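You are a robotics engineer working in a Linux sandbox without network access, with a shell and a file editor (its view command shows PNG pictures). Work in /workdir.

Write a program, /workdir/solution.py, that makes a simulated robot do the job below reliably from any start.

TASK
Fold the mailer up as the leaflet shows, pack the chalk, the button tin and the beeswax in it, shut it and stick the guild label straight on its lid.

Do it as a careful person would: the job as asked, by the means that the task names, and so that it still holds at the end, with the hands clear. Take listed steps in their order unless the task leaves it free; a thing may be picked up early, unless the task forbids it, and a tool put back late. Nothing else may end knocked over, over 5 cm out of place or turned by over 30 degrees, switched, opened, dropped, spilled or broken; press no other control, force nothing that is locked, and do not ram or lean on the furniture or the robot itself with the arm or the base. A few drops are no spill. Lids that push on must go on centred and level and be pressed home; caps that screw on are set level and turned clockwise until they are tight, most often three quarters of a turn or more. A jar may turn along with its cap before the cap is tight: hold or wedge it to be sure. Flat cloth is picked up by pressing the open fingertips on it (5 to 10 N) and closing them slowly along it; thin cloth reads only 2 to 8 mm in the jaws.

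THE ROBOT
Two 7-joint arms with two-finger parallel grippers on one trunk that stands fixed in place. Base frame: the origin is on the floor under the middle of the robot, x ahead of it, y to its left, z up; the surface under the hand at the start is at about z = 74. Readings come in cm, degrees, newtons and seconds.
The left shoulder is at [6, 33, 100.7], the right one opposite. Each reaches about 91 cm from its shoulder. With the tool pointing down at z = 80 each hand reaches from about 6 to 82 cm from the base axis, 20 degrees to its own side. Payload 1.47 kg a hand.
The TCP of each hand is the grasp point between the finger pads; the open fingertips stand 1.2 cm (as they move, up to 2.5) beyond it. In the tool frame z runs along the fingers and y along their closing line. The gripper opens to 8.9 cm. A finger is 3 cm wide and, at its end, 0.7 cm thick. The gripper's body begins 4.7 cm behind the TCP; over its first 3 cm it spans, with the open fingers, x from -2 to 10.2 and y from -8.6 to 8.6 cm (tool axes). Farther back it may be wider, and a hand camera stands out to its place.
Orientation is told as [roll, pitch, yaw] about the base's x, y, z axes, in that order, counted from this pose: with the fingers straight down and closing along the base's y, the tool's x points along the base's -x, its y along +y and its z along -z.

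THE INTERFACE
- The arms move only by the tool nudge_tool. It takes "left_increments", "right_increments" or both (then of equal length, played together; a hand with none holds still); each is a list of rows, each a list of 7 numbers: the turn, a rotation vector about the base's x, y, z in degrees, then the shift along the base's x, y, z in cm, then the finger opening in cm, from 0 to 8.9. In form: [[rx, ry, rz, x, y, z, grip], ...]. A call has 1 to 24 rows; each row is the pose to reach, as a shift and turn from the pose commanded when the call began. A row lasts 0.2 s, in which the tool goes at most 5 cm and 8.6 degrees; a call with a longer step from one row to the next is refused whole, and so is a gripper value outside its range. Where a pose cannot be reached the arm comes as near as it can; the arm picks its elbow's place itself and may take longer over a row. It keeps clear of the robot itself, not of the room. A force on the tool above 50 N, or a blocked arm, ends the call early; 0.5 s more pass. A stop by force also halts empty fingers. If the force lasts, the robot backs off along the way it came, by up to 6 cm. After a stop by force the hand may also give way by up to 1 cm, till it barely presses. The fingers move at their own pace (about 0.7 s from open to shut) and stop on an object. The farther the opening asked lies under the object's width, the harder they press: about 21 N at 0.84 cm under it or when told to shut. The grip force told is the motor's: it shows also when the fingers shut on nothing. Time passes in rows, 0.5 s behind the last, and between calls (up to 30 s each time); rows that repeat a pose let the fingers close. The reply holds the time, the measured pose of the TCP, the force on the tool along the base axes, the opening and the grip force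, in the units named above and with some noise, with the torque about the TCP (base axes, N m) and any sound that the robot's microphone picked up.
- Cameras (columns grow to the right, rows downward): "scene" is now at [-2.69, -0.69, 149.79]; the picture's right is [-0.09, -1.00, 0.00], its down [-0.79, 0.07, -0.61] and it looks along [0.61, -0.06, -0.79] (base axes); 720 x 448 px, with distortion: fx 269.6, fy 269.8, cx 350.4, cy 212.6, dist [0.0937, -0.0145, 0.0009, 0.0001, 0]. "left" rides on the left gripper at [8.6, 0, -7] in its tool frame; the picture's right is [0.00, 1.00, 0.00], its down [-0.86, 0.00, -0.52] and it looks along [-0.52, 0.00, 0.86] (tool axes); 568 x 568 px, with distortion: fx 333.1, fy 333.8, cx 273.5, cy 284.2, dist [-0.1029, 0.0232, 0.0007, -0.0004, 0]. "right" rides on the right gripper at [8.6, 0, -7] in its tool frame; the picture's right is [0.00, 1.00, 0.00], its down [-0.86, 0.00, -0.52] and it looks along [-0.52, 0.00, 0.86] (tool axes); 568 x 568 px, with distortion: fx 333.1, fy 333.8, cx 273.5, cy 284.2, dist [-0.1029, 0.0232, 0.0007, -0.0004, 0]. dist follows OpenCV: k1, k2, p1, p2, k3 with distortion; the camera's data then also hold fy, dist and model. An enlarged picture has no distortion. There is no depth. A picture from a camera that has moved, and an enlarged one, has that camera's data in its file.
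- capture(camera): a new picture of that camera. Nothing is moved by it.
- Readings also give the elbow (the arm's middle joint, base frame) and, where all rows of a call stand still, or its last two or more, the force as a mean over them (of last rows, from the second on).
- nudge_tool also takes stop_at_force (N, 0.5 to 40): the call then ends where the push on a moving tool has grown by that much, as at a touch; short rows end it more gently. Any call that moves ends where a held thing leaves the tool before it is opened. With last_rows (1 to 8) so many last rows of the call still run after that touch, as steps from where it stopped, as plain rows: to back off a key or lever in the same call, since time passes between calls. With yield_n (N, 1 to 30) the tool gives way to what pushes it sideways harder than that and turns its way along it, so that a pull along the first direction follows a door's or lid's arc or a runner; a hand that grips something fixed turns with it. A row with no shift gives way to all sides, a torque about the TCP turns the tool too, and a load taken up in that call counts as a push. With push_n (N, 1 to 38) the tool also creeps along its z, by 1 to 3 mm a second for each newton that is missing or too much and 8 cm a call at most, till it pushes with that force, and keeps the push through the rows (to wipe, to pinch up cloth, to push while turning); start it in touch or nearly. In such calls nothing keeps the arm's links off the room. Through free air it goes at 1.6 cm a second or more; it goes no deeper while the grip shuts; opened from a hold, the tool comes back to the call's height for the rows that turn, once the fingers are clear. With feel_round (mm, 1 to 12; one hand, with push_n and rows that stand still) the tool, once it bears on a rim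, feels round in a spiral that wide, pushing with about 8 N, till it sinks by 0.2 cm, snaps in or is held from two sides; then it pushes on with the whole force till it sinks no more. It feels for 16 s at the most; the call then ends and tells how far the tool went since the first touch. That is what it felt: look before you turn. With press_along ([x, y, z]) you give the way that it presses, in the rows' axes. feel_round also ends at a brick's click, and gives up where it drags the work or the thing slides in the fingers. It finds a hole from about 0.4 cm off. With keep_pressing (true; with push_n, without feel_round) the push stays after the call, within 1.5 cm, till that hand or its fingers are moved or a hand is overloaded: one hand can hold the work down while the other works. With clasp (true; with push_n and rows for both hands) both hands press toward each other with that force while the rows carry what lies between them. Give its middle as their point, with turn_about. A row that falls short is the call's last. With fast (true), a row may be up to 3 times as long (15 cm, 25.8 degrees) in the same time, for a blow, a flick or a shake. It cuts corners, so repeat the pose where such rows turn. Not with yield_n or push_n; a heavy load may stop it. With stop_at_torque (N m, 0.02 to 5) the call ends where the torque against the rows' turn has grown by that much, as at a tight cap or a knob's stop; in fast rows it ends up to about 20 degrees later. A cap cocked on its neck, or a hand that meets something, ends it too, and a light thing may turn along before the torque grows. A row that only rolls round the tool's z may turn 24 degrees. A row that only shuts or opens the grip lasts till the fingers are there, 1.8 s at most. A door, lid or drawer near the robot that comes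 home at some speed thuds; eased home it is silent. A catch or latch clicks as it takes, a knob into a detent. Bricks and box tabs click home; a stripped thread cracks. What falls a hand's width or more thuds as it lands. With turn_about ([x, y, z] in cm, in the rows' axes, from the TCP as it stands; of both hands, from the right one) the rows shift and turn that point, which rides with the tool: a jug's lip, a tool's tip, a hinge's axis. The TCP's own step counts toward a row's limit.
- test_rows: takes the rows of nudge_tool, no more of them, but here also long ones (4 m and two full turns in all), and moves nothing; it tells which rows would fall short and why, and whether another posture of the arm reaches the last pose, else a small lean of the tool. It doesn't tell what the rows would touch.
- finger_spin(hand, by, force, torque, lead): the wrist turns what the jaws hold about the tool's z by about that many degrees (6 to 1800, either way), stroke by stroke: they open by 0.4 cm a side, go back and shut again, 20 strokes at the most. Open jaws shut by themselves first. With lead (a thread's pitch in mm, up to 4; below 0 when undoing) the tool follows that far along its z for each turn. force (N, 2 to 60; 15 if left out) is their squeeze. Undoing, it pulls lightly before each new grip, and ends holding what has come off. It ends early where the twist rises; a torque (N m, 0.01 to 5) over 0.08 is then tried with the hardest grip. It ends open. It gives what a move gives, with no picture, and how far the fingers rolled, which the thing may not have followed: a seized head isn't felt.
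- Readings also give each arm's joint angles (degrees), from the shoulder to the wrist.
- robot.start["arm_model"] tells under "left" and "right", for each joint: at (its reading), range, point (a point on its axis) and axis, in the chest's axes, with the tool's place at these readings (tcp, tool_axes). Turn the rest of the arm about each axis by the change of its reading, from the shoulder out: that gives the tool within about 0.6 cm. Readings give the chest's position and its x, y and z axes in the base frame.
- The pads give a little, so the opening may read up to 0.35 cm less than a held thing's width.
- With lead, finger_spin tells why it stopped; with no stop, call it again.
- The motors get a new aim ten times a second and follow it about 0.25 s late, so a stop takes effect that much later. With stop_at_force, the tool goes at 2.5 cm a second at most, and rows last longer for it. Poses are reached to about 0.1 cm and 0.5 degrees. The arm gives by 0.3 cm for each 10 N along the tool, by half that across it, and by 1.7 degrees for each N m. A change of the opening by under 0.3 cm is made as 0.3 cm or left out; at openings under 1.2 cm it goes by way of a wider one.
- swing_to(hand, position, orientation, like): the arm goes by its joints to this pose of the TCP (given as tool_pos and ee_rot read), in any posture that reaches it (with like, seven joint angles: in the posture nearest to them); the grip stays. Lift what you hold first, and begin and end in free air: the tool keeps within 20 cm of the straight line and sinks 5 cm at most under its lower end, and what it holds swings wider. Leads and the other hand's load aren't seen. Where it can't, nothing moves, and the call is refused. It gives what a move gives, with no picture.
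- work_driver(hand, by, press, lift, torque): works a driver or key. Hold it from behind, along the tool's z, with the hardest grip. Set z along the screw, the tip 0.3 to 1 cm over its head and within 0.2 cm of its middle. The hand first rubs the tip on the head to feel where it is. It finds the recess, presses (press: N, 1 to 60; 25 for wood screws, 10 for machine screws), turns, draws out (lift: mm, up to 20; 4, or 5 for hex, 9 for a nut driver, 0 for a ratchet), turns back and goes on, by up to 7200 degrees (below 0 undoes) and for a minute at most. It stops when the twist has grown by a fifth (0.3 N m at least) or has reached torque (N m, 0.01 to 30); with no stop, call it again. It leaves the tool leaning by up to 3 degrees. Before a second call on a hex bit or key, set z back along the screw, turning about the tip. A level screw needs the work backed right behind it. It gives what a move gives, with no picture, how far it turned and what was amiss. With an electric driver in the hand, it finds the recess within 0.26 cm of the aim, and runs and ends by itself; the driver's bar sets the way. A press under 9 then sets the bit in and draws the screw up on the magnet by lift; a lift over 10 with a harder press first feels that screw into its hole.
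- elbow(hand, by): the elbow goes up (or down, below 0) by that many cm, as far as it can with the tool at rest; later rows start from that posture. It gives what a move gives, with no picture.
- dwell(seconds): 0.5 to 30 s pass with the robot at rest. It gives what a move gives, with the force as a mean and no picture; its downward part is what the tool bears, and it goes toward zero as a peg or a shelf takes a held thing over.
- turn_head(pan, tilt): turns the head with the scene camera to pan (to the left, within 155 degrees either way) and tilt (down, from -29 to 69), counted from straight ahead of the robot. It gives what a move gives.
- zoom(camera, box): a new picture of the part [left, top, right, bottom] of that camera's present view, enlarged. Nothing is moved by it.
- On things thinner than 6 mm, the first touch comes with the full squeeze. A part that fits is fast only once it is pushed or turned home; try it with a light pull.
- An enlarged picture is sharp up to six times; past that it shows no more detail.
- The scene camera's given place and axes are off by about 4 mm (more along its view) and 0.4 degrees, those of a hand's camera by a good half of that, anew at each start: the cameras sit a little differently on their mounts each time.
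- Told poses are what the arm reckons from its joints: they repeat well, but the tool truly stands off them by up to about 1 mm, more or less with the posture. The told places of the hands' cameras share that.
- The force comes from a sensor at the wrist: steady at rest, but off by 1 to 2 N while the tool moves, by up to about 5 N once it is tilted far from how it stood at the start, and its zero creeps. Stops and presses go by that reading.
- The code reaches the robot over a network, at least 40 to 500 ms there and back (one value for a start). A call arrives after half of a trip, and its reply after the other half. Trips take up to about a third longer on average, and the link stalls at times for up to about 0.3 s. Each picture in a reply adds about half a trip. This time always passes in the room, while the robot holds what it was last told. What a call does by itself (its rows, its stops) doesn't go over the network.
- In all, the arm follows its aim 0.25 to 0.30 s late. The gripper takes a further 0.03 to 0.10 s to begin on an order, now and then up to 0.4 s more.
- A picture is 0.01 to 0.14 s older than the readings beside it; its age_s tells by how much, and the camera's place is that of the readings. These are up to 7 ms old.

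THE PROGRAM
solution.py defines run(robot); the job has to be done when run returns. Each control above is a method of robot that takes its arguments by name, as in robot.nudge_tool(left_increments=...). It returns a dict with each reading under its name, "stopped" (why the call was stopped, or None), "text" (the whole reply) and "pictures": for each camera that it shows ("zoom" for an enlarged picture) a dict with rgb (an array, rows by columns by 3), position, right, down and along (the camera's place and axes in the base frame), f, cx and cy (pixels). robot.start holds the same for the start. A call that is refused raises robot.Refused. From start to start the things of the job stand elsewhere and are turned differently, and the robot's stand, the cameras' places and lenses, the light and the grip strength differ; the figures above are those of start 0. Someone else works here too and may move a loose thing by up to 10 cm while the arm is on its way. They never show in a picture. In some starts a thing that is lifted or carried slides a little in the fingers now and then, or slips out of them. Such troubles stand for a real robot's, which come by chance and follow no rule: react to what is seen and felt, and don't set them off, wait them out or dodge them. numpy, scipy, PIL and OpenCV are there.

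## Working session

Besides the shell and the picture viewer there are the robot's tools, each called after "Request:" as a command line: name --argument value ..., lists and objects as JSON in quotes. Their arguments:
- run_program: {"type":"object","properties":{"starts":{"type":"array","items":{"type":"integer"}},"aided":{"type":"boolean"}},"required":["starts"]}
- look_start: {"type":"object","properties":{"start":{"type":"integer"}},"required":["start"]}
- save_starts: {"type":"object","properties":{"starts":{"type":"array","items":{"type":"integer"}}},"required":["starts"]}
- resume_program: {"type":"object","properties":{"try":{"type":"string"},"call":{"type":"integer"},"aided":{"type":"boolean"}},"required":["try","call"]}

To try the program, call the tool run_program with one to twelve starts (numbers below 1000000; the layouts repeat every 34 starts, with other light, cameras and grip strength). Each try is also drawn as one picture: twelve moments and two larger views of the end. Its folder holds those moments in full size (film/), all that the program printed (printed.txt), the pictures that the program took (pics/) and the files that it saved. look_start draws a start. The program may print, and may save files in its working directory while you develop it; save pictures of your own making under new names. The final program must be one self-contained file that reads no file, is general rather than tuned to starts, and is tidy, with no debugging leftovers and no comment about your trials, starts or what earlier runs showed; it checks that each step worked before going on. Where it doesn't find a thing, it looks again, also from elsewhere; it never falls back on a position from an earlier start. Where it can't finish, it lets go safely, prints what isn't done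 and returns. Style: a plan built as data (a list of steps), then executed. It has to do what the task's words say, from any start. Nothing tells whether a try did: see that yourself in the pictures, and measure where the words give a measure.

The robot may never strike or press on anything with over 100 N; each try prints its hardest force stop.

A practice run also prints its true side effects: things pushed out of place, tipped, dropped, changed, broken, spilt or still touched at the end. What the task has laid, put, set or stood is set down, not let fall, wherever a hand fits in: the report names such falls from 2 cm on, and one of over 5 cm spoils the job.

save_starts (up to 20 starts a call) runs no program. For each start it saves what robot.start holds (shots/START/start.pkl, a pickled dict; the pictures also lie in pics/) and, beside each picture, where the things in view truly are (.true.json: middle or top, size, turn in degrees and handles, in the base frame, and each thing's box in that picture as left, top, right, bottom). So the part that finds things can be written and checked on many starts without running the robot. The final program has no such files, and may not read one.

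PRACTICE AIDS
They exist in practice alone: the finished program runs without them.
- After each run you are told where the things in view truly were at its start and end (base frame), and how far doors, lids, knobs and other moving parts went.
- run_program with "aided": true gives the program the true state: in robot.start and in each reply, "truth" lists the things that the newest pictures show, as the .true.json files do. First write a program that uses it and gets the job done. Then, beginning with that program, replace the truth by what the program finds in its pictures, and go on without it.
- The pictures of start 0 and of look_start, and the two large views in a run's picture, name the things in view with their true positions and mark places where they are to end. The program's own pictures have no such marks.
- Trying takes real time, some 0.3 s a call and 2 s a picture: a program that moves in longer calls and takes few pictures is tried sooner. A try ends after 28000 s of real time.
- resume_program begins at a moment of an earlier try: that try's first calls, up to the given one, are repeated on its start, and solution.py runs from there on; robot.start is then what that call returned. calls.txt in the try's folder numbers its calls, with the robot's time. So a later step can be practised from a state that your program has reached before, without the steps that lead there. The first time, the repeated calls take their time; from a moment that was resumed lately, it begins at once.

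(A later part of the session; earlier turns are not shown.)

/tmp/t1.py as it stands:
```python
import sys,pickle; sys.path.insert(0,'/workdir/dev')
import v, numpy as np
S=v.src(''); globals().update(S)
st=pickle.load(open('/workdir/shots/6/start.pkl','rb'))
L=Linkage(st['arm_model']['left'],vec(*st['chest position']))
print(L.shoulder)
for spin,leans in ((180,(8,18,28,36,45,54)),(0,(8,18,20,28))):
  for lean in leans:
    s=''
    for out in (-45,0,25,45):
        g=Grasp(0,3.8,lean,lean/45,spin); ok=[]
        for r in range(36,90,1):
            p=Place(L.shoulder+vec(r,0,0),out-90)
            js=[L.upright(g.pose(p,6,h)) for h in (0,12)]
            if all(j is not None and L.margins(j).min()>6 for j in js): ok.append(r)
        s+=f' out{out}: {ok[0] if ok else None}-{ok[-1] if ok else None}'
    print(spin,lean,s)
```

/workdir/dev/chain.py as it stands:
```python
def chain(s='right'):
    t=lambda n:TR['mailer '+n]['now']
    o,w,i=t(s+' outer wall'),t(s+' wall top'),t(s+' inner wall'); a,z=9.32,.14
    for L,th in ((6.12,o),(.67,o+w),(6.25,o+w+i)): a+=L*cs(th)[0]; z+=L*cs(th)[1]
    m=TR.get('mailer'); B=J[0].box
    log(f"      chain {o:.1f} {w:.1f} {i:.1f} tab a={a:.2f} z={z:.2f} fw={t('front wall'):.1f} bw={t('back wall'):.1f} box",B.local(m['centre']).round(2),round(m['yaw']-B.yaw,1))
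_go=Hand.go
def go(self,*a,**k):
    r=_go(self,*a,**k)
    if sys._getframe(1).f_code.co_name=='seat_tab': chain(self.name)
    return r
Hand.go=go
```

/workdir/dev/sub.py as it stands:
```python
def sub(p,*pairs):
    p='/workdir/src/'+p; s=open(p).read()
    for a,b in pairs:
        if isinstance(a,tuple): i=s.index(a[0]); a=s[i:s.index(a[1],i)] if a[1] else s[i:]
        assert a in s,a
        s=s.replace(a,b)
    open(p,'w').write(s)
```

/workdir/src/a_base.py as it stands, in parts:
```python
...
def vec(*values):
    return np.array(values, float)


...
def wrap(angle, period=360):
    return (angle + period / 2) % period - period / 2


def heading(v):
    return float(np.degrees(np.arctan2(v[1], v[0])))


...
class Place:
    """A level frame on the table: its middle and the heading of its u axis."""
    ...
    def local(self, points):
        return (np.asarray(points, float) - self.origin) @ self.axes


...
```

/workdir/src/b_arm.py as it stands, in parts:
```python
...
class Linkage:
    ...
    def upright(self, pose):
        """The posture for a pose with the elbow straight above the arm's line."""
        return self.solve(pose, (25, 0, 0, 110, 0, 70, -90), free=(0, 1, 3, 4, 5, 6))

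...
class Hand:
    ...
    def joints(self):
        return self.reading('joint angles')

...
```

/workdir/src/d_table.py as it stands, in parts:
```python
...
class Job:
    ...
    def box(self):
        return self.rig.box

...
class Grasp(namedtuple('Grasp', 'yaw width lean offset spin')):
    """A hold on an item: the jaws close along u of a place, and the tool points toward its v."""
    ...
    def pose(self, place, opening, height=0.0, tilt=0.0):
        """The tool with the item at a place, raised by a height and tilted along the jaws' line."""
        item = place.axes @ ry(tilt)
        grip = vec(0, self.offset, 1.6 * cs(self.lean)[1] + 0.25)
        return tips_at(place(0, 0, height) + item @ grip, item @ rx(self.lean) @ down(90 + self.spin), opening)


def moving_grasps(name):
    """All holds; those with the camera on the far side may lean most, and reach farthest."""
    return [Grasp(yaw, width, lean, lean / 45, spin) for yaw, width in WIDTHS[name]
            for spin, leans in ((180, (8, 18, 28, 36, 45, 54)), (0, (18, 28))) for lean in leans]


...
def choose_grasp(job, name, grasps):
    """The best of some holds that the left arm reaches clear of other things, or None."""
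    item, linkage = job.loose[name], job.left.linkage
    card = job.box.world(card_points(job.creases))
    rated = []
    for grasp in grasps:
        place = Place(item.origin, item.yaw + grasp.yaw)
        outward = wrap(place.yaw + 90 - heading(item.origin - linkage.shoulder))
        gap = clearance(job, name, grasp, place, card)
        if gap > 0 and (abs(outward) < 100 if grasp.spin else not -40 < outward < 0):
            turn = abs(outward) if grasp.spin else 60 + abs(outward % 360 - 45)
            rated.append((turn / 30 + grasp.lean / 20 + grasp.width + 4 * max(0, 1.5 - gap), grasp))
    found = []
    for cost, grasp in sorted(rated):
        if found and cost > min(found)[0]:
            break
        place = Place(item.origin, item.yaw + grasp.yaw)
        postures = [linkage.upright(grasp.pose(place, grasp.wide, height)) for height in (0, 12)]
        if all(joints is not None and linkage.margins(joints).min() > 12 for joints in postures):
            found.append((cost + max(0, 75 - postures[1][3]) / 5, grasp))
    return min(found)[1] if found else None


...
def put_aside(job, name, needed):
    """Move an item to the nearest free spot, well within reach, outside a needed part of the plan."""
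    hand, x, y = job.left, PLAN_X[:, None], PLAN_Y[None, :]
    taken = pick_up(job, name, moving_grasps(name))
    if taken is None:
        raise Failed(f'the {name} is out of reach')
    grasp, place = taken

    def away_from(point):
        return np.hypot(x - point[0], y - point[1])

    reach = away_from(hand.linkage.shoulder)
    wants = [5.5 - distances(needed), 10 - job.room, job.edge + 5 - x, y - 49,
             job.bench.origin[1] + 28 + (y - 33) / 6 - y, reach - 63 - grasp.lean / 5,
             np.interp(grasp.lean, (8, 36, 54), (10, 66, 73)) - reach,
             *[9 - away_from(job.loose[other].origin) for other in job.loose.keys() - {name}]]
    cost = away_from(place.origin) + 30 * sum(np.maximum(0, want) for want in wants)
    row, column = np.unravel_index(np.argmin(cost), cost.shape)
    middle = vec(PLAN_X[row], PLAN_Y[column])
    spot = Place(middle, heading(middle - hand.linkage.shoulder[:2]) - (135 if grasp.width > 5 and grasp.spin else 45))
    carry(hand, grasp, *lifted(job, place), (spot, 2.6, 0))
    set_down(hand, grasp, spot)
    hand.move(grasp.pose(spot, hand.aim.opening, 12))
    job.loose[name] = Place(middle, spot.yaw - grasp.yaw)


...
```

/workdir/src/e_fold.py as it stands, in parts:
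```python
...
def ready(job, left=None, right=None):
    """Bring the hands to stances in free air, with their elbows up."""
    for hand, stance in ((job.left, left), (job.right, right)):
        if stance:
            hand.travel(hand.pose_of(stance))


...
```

```bash
cd /workdir; cat >> /tmp/t1.py <<'E'
print(L.low,L.high)
for lean in (36,45,54):
  for out in (0,20,45):
    g=Grasp(0,3.8,lean,lean/45,180); s=''
    for r in (62,68,74,80,86):
        j=L.upright(g.pose(Place(L.shoulder+vec(r,0,0),out-90),6,0)); s+=f' r{r}:{None if j is None else j[3:].round().astype(int)}'
    print(lean,out,s)
E
python3 /tmp/t1.py | tail -10
```

```text
[-175. -116. -175.   -3. -175.  -95. -175.] [175. 118. 175. 181. 175. 178. 175.]
36 0  r62:[123   0 -15   0] r68:[104  50  -5 -45] r74:[92  0  1  0] r80:[70  0 12  0] r86:None
36 20  r62:[ 98 109 -20 -82] r68:[  68  142  -28 -121] r74:[ 85 -52  14  67] r80:[ 65 -35  21  51] r86:None
36 45  r62:[108 -69  29 110] r68:[ 93 -60  31 100] r74:[ 75 -51  36  89] r80:[ 46 -40  45  75] r86:None
45 0  r62:None r68:None r74:[ 79  99  -5 -94] r80:[77  9 -4 -8] r86:[44  0 12  0]
45 20  r62:[117  53 -30 -23] r68:[ 96  76 -24 -49] r74:[  53  129  -28 -109] r80:None r86:[ 32 -37  26  50]
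45 45  r62:[ 83 110 -43 -60] r68:[ 48 125 -50 -85] r74:None r80:None r86:None
54 0  r62:None r68:None r74:None r80:[  54  123   -6 -120] r86:[51  5 -4 -5]
54 20  r62:[120  41 -44 -11] r68:[104  49 -36 -21] r74:[ 81  67 -29 -42] r80:None r86:None
54 45  r62:[ 88  95 -49 -42] r68:[ 59 107 -50 -64] r74:None r80:None r86:None
```

```bash
cd /workdir; python3 - <<'E'
import sys; sys.path.insert(0,'dev')
from sub import sub
sub('d_table.py',
("((180, (8, 18, 28, 36, 45, 54)), (0, (18, 28)))","((180, (8, 18, 28, 36, 44)), (0, (18, 28)))"),
("            rated.append((turn / 30 + grasp.lean / 20 + grasp.width + 4 * max(0, 1.5 - gap), grasp))",
 "            lean = np.interp(grasp.lean, (0, 36, 44), (0, 1.8, 12))\n            rated.append((turn / 30 + lean + grasp.width + 4 * max(0, 1.5 - gap), grasp))"),
("np.interp(grasp.lean, (8, 36, 54), (10, 66, 73)) - reach","np.interp(grasp.lean, (8, 36, 44), (10, 66, 77)) - reach"),
)
p='dev/dry'; s=open(p).read()
s=s.replace("    if 'leaflet' in T:","    for n,(x,y,w) in eval(os.environ.get('PUT','{}')).items(): job.loose[n]=Place((x,y),w)\n    if 'leaflet' in T:")
open(p,'w').write(s)
E
dev/dry 6 1 2 | cut -c1-150; for w in 0 30 60 90 130; do echo w$w; PUT="{'chalk':(89,20,$w)}" dev/dry 6 1 2 | cut -c1-150; done; PUT="{'button tin':(91,30,0)}" dev/dry 6 1 2 | cut -c1-150
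```

```text
6 bench [46.  2.] t 89 calls 49
  park chalk [86. 20.] > [72. 29.]
  park button tin [50. 29.] > [52. 35.]
  slide (1, -1) 52,-0,-60 > 49,2,-78 > 49,2,-90 edge5.0 room3.1
  slide (1, 1) 49,2,-90 > 46,2,-90 > 46,2,-90 edge14.0 room4.3
w0
6 bench [46.  2.] t 85 calls 48
  park chalk [89. 20.] > [72. 29.]
  park button tin [50. 29.] > [52. 35.]
  slide (1, -1) 52,-0,-60 > 49,2,-78 > 49,2,-90 edge5.0 room3.1
  slide (1, 1) 49,2,-90 > 46,2,-90 > 46,2,-90 edge14.0 room4.3
w30
6 bench [46.  2.] t 8 calls 4
   FAILED bring the flat mailer to the front of the table: the chalk is out of reach
w60
6 bench [46.  2.] t 85 calls 48
  park chalk [89. 20.] > [72. 29.]
  park button tin [50. 29.] > [52. 35.]
  slide (1, -1) 52,-0,-60 > 49,2,-78 > 49,2,-90 edge5.0 room3.1
  slide (1, 1) 49,2,-90 > 46,2,-90 > 46,2,-90 edge14.0 room4.3
w90
6 bench [46.  2.] t 88 calls 49
  park chalk [89. 20.] > [72. 29.]
  park button tin [50. 29.] > [52. 35.]
  slide (1, -1) 52,-0,-60 > 49,2,-78 > 49,2,-90 edge5.0 room3.1
  slide (1, 1) 49,2,-90 > 46,2,-90 > 46,2,-90 edge14.0 room4.3
w130
6 bench [46.  2.] t 8 calls 4
   FAILED bring the flat mailer to the front of the table: the chalk is out of reach
6 bench [46.  2.] t 95 calls 51
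  park button tin [91. 30.] > [74. 46.]
  park chalk [86. 20.] > [72. 29.]
  slide (1, -1) 52,-0,-60 > 49,2,-78 > 49,2,-90 edge5.0 room3.1
  slide (1, 1) 49,2,-90 > 46,2,-90 > 46,2,-90 edge14.0 room4.3
```

```bash
cd /workdir; sed -i 's/^    if first>1: job.bench/    if os.environ.get("PARK"): PLAN[1].action(job); f.notes.clear(); job.creases={"lid":0,**{n:90 for n in PANELS if n not in ("base","lid","tuck") and "wing" not in n}}\n    elif first>1: job.bench/' dev/dry; time PARK=1 dev/dryall 9 12; cat /tmp/dry.txt | cut -c1-160 | grep -v "^$" | head -90
```

```text
Traceback (most recent call last):
  File "/workdir/dev/dry", line 97, in <module>
    for i in ([L] if isinstance(L,int) else L): f=one(i,int(sys.argv[2]),int(sys.argv[3]))
                                                  ~~~^^^^^^^^^^^^^^^^^^^^^^^^^^^^^^^^^^^^^
  File "/workdir/dev/dry", line 75, in one
    if os.environ.get("PARK"): PLAN[1].action(job); f.notes.clear(); job.creases={"lid":0,**{n:90 for n in PANELS if n not in ("base","lid","tuck") and "wing" n
                               ~~~~~~~~~~~~~~^^^^^
  File "/workdir/src/d_table.py", line 420, in bring_mailer
    job.survey()
    ~~~~~~~~~~^^
  File "/workdir/src/d_table.py", line 58, in hands_aside
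    hand.shift((0, 0, max(0, TABLE + 14 - hand.tips()[2])))
    ~~~~~~~~~~^^^^^^^^^^^^^^^^^^^^^^^^^^^^^^^^^^^^^^^^^^^^^
  File "/workdir/src/b_arm.py", line 154, in shift
    return self.move(self.aim._replace(position=self.aim.position + offset), **options)
           ~~~~~~~~~^^^^^^^^^^^^^^^^^^^^^^^^^^^^^^^^^^^^^^^^^^^^^^^^^^^^^^^^^^^^^^^^^^^
  File "/workdir/src/b_arm.py", line 151, in move
    return self.rig.move({self: poses}, **options)
           ~~~~~~~~~~~~~^^^^^^^^^^^^^^^^^^^^^^^^^^
  File "/workdir/src/b_arm.py", line 267, in move
    stopped = self.play({hand: poses[hand][first:first + 24] for hand in ways}, options)
  File "/workdir/src/b_arm.py", line 291, in play
    reply = self.call('nudge_tool', **increments, **options)
  File "/workdir/src/b_arm.py", line 225, in call
    reply = getattr(self.robot, control)(**arguments)
  File "/workdir/dev/dry", line 49, in nudge_tool
    if i%3==0 or i==n-1: s.check(w,hs)
                         ~~~~~~~^^^^^^
  File "/workdir/dev/dry", line 31, in check
    if s.tag!='take': d=np.abs(s.feeder.local(X)-(0,0,3.8))-(6,5.9,3.8); d=np.linalg.norm(np.maximum(d,0),axis=1); low(h[0]+'feeder',(round(float(d.min()),1),st
       ^^^^^
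AttributeError: 'Fake' object has no attribute 'tag'
Traceback (most recent call last):
  File "/workdir/dev/dry", line 97, in <module>
    for i in ([L] if isinstance(L,int) else L): f=one(i,int(sys.argv[2]),int(sys.argv[3]))
                                                  ~~~^^^^^^^^^^^^^^^^^^^^^^^^^^^^^^^^^^^^^
  File "/workdir/dev/dry", line 75, in one
    if os.environ.get("PARK"): PLAN[1].action(job); f.notes.clear(); job.creases={"lid":0,**{n:90 for n in PANELS if n not in ("base","lid","tuck") and "wing" n
                               ~~~~~~~~~~~~~~^^^^^
  File "/workdir/src/d_table.py", line 420, in bring_mailer
    job.survey()
    ~~~~~~~~~~^^
  File "/workdir/src/d_table.py", line 58, in hands_aside
    hand.shift((0, 0, max(0, TABLE + 14 - hand.tips()[2])))
    ~~~~~~~~~~^^^^^^^^^^^^^^^^^^^^^^^^^^^^^^^^^^^^^^^^^^^^^
  File "/workdir/src/b_arm.py", line 154, in shift
    return self.move(self.aim._replace(position=self.aim.position + offset), **options)
           ~~~~~~~~~^^^^^^^^^^^^^^^^^^^^^^^^^^^^^^^^^^^^^^^^^^^^^^^^^^^^^^^^^^^^^^^^^^^
  File "/workdir/src/b_arm.py", line 151, in move
    return self.rig.move({self: poses}, **options)
           ~~~~~~~~~~~~~^^^^^^^^^^^^^^^^^^^^^^^^^^
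  File "/workdir/src/b_arm.py", line 267, in move
    stopped = self.play({hand: poses[hand][first:first + 24] for hand in ways}, options)
  File "/workdir/src/b_arm.py", line 291, in play
    reply = self.call('nudge_tool', **increments, **options)
  File "/workdir/src/b_arm.py", line 225, in call
    reply = getattr(self.robot, control)(**arguments)
  File "/workdir/dev/dry", line 49, in nudge_tool
    if i%3==0 or i==n-1: s.check(w,hs)
                         ~~~~~~~^^^^^^
  File "/workdir/dev/dry", line 31, in check
    if s.tag!='take': d=np.abs(s.feeder.local(X)-(0,0,3.8))-(6,5.9,3.8); d=np.linalg.norm(np.maximum(d,0),axis=1); low(h[0]+'feeder',(round(float(d.min()),1),st
       ^^^^^
AttributeError: 'Fake' object has no attribute 'tag'
real	0m0.852s
user	0m1.516s
sys	0m0.158s
```

```bash
cd /workdir; sed -i 's/^    card=False; by={}/    card=False; by={}; tag=""/' dev/dry; time PARK=1 dev/dryall 9 12; cat /tmp/dry.txt | cut -c1-160 | grep -v "^$" | head -70
```

```text
0 bench [46  2] t 155 calls 82
2 bench [46  2] t 139 calls 72
4 bench [46  4] t 136 calls 71
6 bench [46  2] t 156 calls 83
   pick_up:216 lcard(0.8, 'cam', '')
8 bench [46  4] t 134 calls 70
10 bench [46  2] t 187 calls 94
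12 bench [49  4] t 170 calls 92
   pick_up:216 lcard(0.1, 'cam', '')
   carry:256 lREACH(0.2,) lJOINT(7, 0)
14 bench [46  9] t 115 calls 59
16 bench [46  3] t 137 calls 71
   pick_up:216 lcard(0.5, 'cam', '')
18 bench [49  2] t 202 calls 104
   pick_up:216 lcard(0.6, 'cam', '')
20 bench [46  2] t 173 calls 93
   pick_up:216 lcard(0.5, 'cam', '')
22 bench [46  2] t 136 calls 70
24 bench [49  2] t 164 calls 82
   pick_up:216 lcard(0.6, 'cam', '')
   carry:256 lJOINT(7, 4)
26 bench [46  2] t 156 calls 82
   pick_up:216 lcard(0.3, 'cam', '')
28 bench [46  2] t 179 calls 93
30 bench [46  3] t 152 calls 81
32 bench [46  5] t 137 calls 71
1 bench [49  2] t 172 calls 93
   pick_up:216 lcard(0.6, 'cam', '')
3 bench [46  2] t 168 calls 92
   pick_up:216 lcard(0.0, 'cam', '')
5 bench [49  2] t 180 calls 93
   carry:256 lJOINT(7, 3)
7 bench [46  2] t 167 calls 91
   pick_up:216 lcard(0.5, 'cam', '')
9 bench [49  2] t 165 calls 83
11 bench [46  2] t 169 calls 92
   pick_up:216 lcard(0.6, 'cam', '')
13 bench [46  2] t 154 calls 82
15 bench [46  4] t 173 calls 85
   pick_up:216 lcard(0.0, 'cam', '')
17 bench [46  5] t 152 calls 82
   pick_up:216 lcard(0.4, 'cam', '')
19 bench [46  2] t 151 calls 81
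21 bench [46  7] t 159 calls 82
   pick_up:216 lcard(0.3, 'cam', '')
   carry:256 lJOINT(7, 3)
   put_in:340 lJOINT(7, 0)
23 bench [49  2] t 133 calls 70
   pick_up:216 lcard(0.8, 'cam', '')
25 bench [46  2] t 133 calls 70
   pick_up:216 lcard(0.6, 'cam', '')
27 bench [49  2] t 170 calls 92
   pick_up:216 lcard(0.4, 'cam', '')
29 bench [46  2] t 138 calls 72
31 bench [46  9] t 172 calls 92
   pick_up:216 lcard(0.5, 'cam', '')
   carry:256 lJOINT(7, 2)
33 bench [46  2] t 208 calls 106
   pick_up:216 lcard(0.9, 'cam', '')
real	2m26.210s
user	4m17.071s
sys	0m11.513s
```

```bash
cd /workdir; python3 - <<'E'
p='dev/dry'; s=open(p).read()
s=s.replace('PLAN[1].action(job); f.notes.clear();','PLAN[1].action(job); ready(job,left=(24,-4,18,0,-33,0,3.5),right=(24,-4,18,0,-33,0,3.5)); f.notes.clear();')
s=s.replace("    S['slide_mailer']=slide;","""    ca=S.setdefault('_ca',S['carry'])
    def carry(hand,g,*st):
        j0=hand.joints.round(); ca(hand,g,*st)
        if os.environ.get('C'): f.notes.append(f'  carry {g} from {job.box.local(st[0][0].origin)[:2].round()} out {wrap(st[0][0].yaw+90-heading(st[0][0].origin-hand.linkage.shoulder)):.0f} {j0} {hand.joints.round()}')
    S['carry']=carry; S['slide_mailer']=slide;""")
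open(p,'w').write(s)
E
C=1 PARK=1 dev/dry [12,21,3,15] 9 12 | cut -c1-220
```

```text
12 bench [49.  4.] t 178 calls 96
  carry Grasp(yaw=165, width=4.6, lean=20, offset=0.4, spin=0) from [-29.  17.] out 45 [   6.   34.   -4.  111.  -30.   25. -105.] [  20.   15.   17.  124.  -44.   42. -112.]
   carry:256 lREACH(0.2,) lJOINT(7, 0)
  carry Grasp(yaw=90, width=4.2, lean=20, offset=0.4, spin=0) from [-32.   8.] out 45 [  3.  22.  -5. 130. -41.  19. -95.] [  35.   15.    1.  132.   -5.    8. -136.]
  carry Grasp(yaw=90, width=3.8, lean=8, offset=-1.2, spin=0) from [-28.  26.] out 45 [   3.   50.   -0.   78.   -8.   47. -128.] [  16.   14.   21.  126.  -17.   35. -131.]
21 bench [46.  7.] t 167 calls 86
  carry Grasp(yaw=255, width=4.6, lean=20, offset=0.4, spin=0) from [-31.  13.] out 45 [  2.  24.  -5. 126. -38.  20. -97.] [  16.    8.   19.  133.  -44.   39. -112.]
   carry:256 lJOINT(7, 3)
  carry Grasp(yaw=330, width=4.2, lean=20, offset=0.4, spin=0) from [-34.   4.] out 45 [ -5.  14.  -5. 141. -52.  17. -85.] [  36.    9.   -0.  141.   -2.    5. -139.]
   carry:256 lJOINT(7, 3)
  carry Grasp(yaw=270, width=3.8, lean=8, offset=-1.2, spin=0) from [-16.  34.] out -51 [  5.  68.   0.  45.   7.  62. 124.] [ -29.   16.   65.  134.  -33.   37. -120.]
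   put_in:340 lJOINT(7, 0)
3 bench [46.  2.] t 176 calls 96
  carry Grasp(yaw=165, width=4.6, lean=20, offset=0.4, spin=0) from [-28.  18.] out 45 [   9.   32.   -4.  114.  -32.   24. -104.] [  28.   13.   13.  126.  -42.   43. -110.]
  carry Grasp(yaw=150, width=4.2, lean=20, offset=0.4, spin=0) from [-31.  27.] out 45 [   5.   44.   -3.   92.  -25.   33. -112.] [  45.   14.   -5.  134.   -7.    8. -130.]
  carry Grasp(yaw=90, width=3.8, lean=8, offset=-1.2, spin=0) from [-32.   8.] out 45 [   2.   18.   -2.  134.  -14.   23. -120.] [  20.   12.   21.  129.  -17.   35. -126.]
15 bench [46.  4.] t 181 calls 89
  carry Grasp(yaw=240, width=4.6, lean=20, offset=0.4, spin=0) from [-28.  18.] out 45 [   7.   31.   -4.  114.  -32.   24. -104.] [  25.   11.   15.  129.  -43.   41. -111.]
  carry Grasp(yaw=30, width=4.2, lean=20, offset=0.4, spin=0) from [-26.  33.] out 25 [   5.   54.   -2.   76.  -14.   33. -143.] [  55.   12.  -15.  137.    7.    7. -143.]
  carry Grasp(yaw=270, width=3.8, lean=8, offset=-1.2, spin=0) from [-39.  16.] out 144 [ -7.  41.  -0.  91.  -5.  54. -30.] [   1.   12.   38.  131.  -22.   35. -125.]
```

```bash
cd /workdir; time dev/dryall 16 19; grep -v "stick_label:12[123] hh" /tmp/dry.txt | cut -c1-160 | grep -v "^$" | awk '/bench/{printf "%s ", $1; next} {print ""; print}' | head -50; dev/dry [2,9] 2 9 | cut -c1-150;  dev/dry [2] 12 16 | cut -c1-150
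```

```text
0 2 4 
   take_label:78 rJOINT(4, 2)
6 8 10 12 14 
   take_label:78 rJOINT(4, 3)
16 18 20 22 24 26 28 30 32 1 3 5 7 9 11 13 15 17 19 21 23 25 27 29 31 33 2 bench [46.  2.] t 322 calls 185
   fold_front_wall:46 hh(1.2, 'pad', 'pad')
   fold_front_wall:50 hh(1.5, 'link', 'cam')
   bend_ear:161 rJOINT(7, 4)
9 bench [49.  2.] t 316 calls 183
   fold_front_wall:46 hh(1.2, 'pad', 'pad')
   fold_front_wall:50 hh(1.5, 'link', 'cam')
2 bench [46.  2.] t 135 calls 63
real	1m9.207s
user	2m15.278s
sys	0m0.286s
```

```bash
cd /workdir; dev/mk dev/chain.py; cp -r src /tmp/src_076
```

```text
built
```

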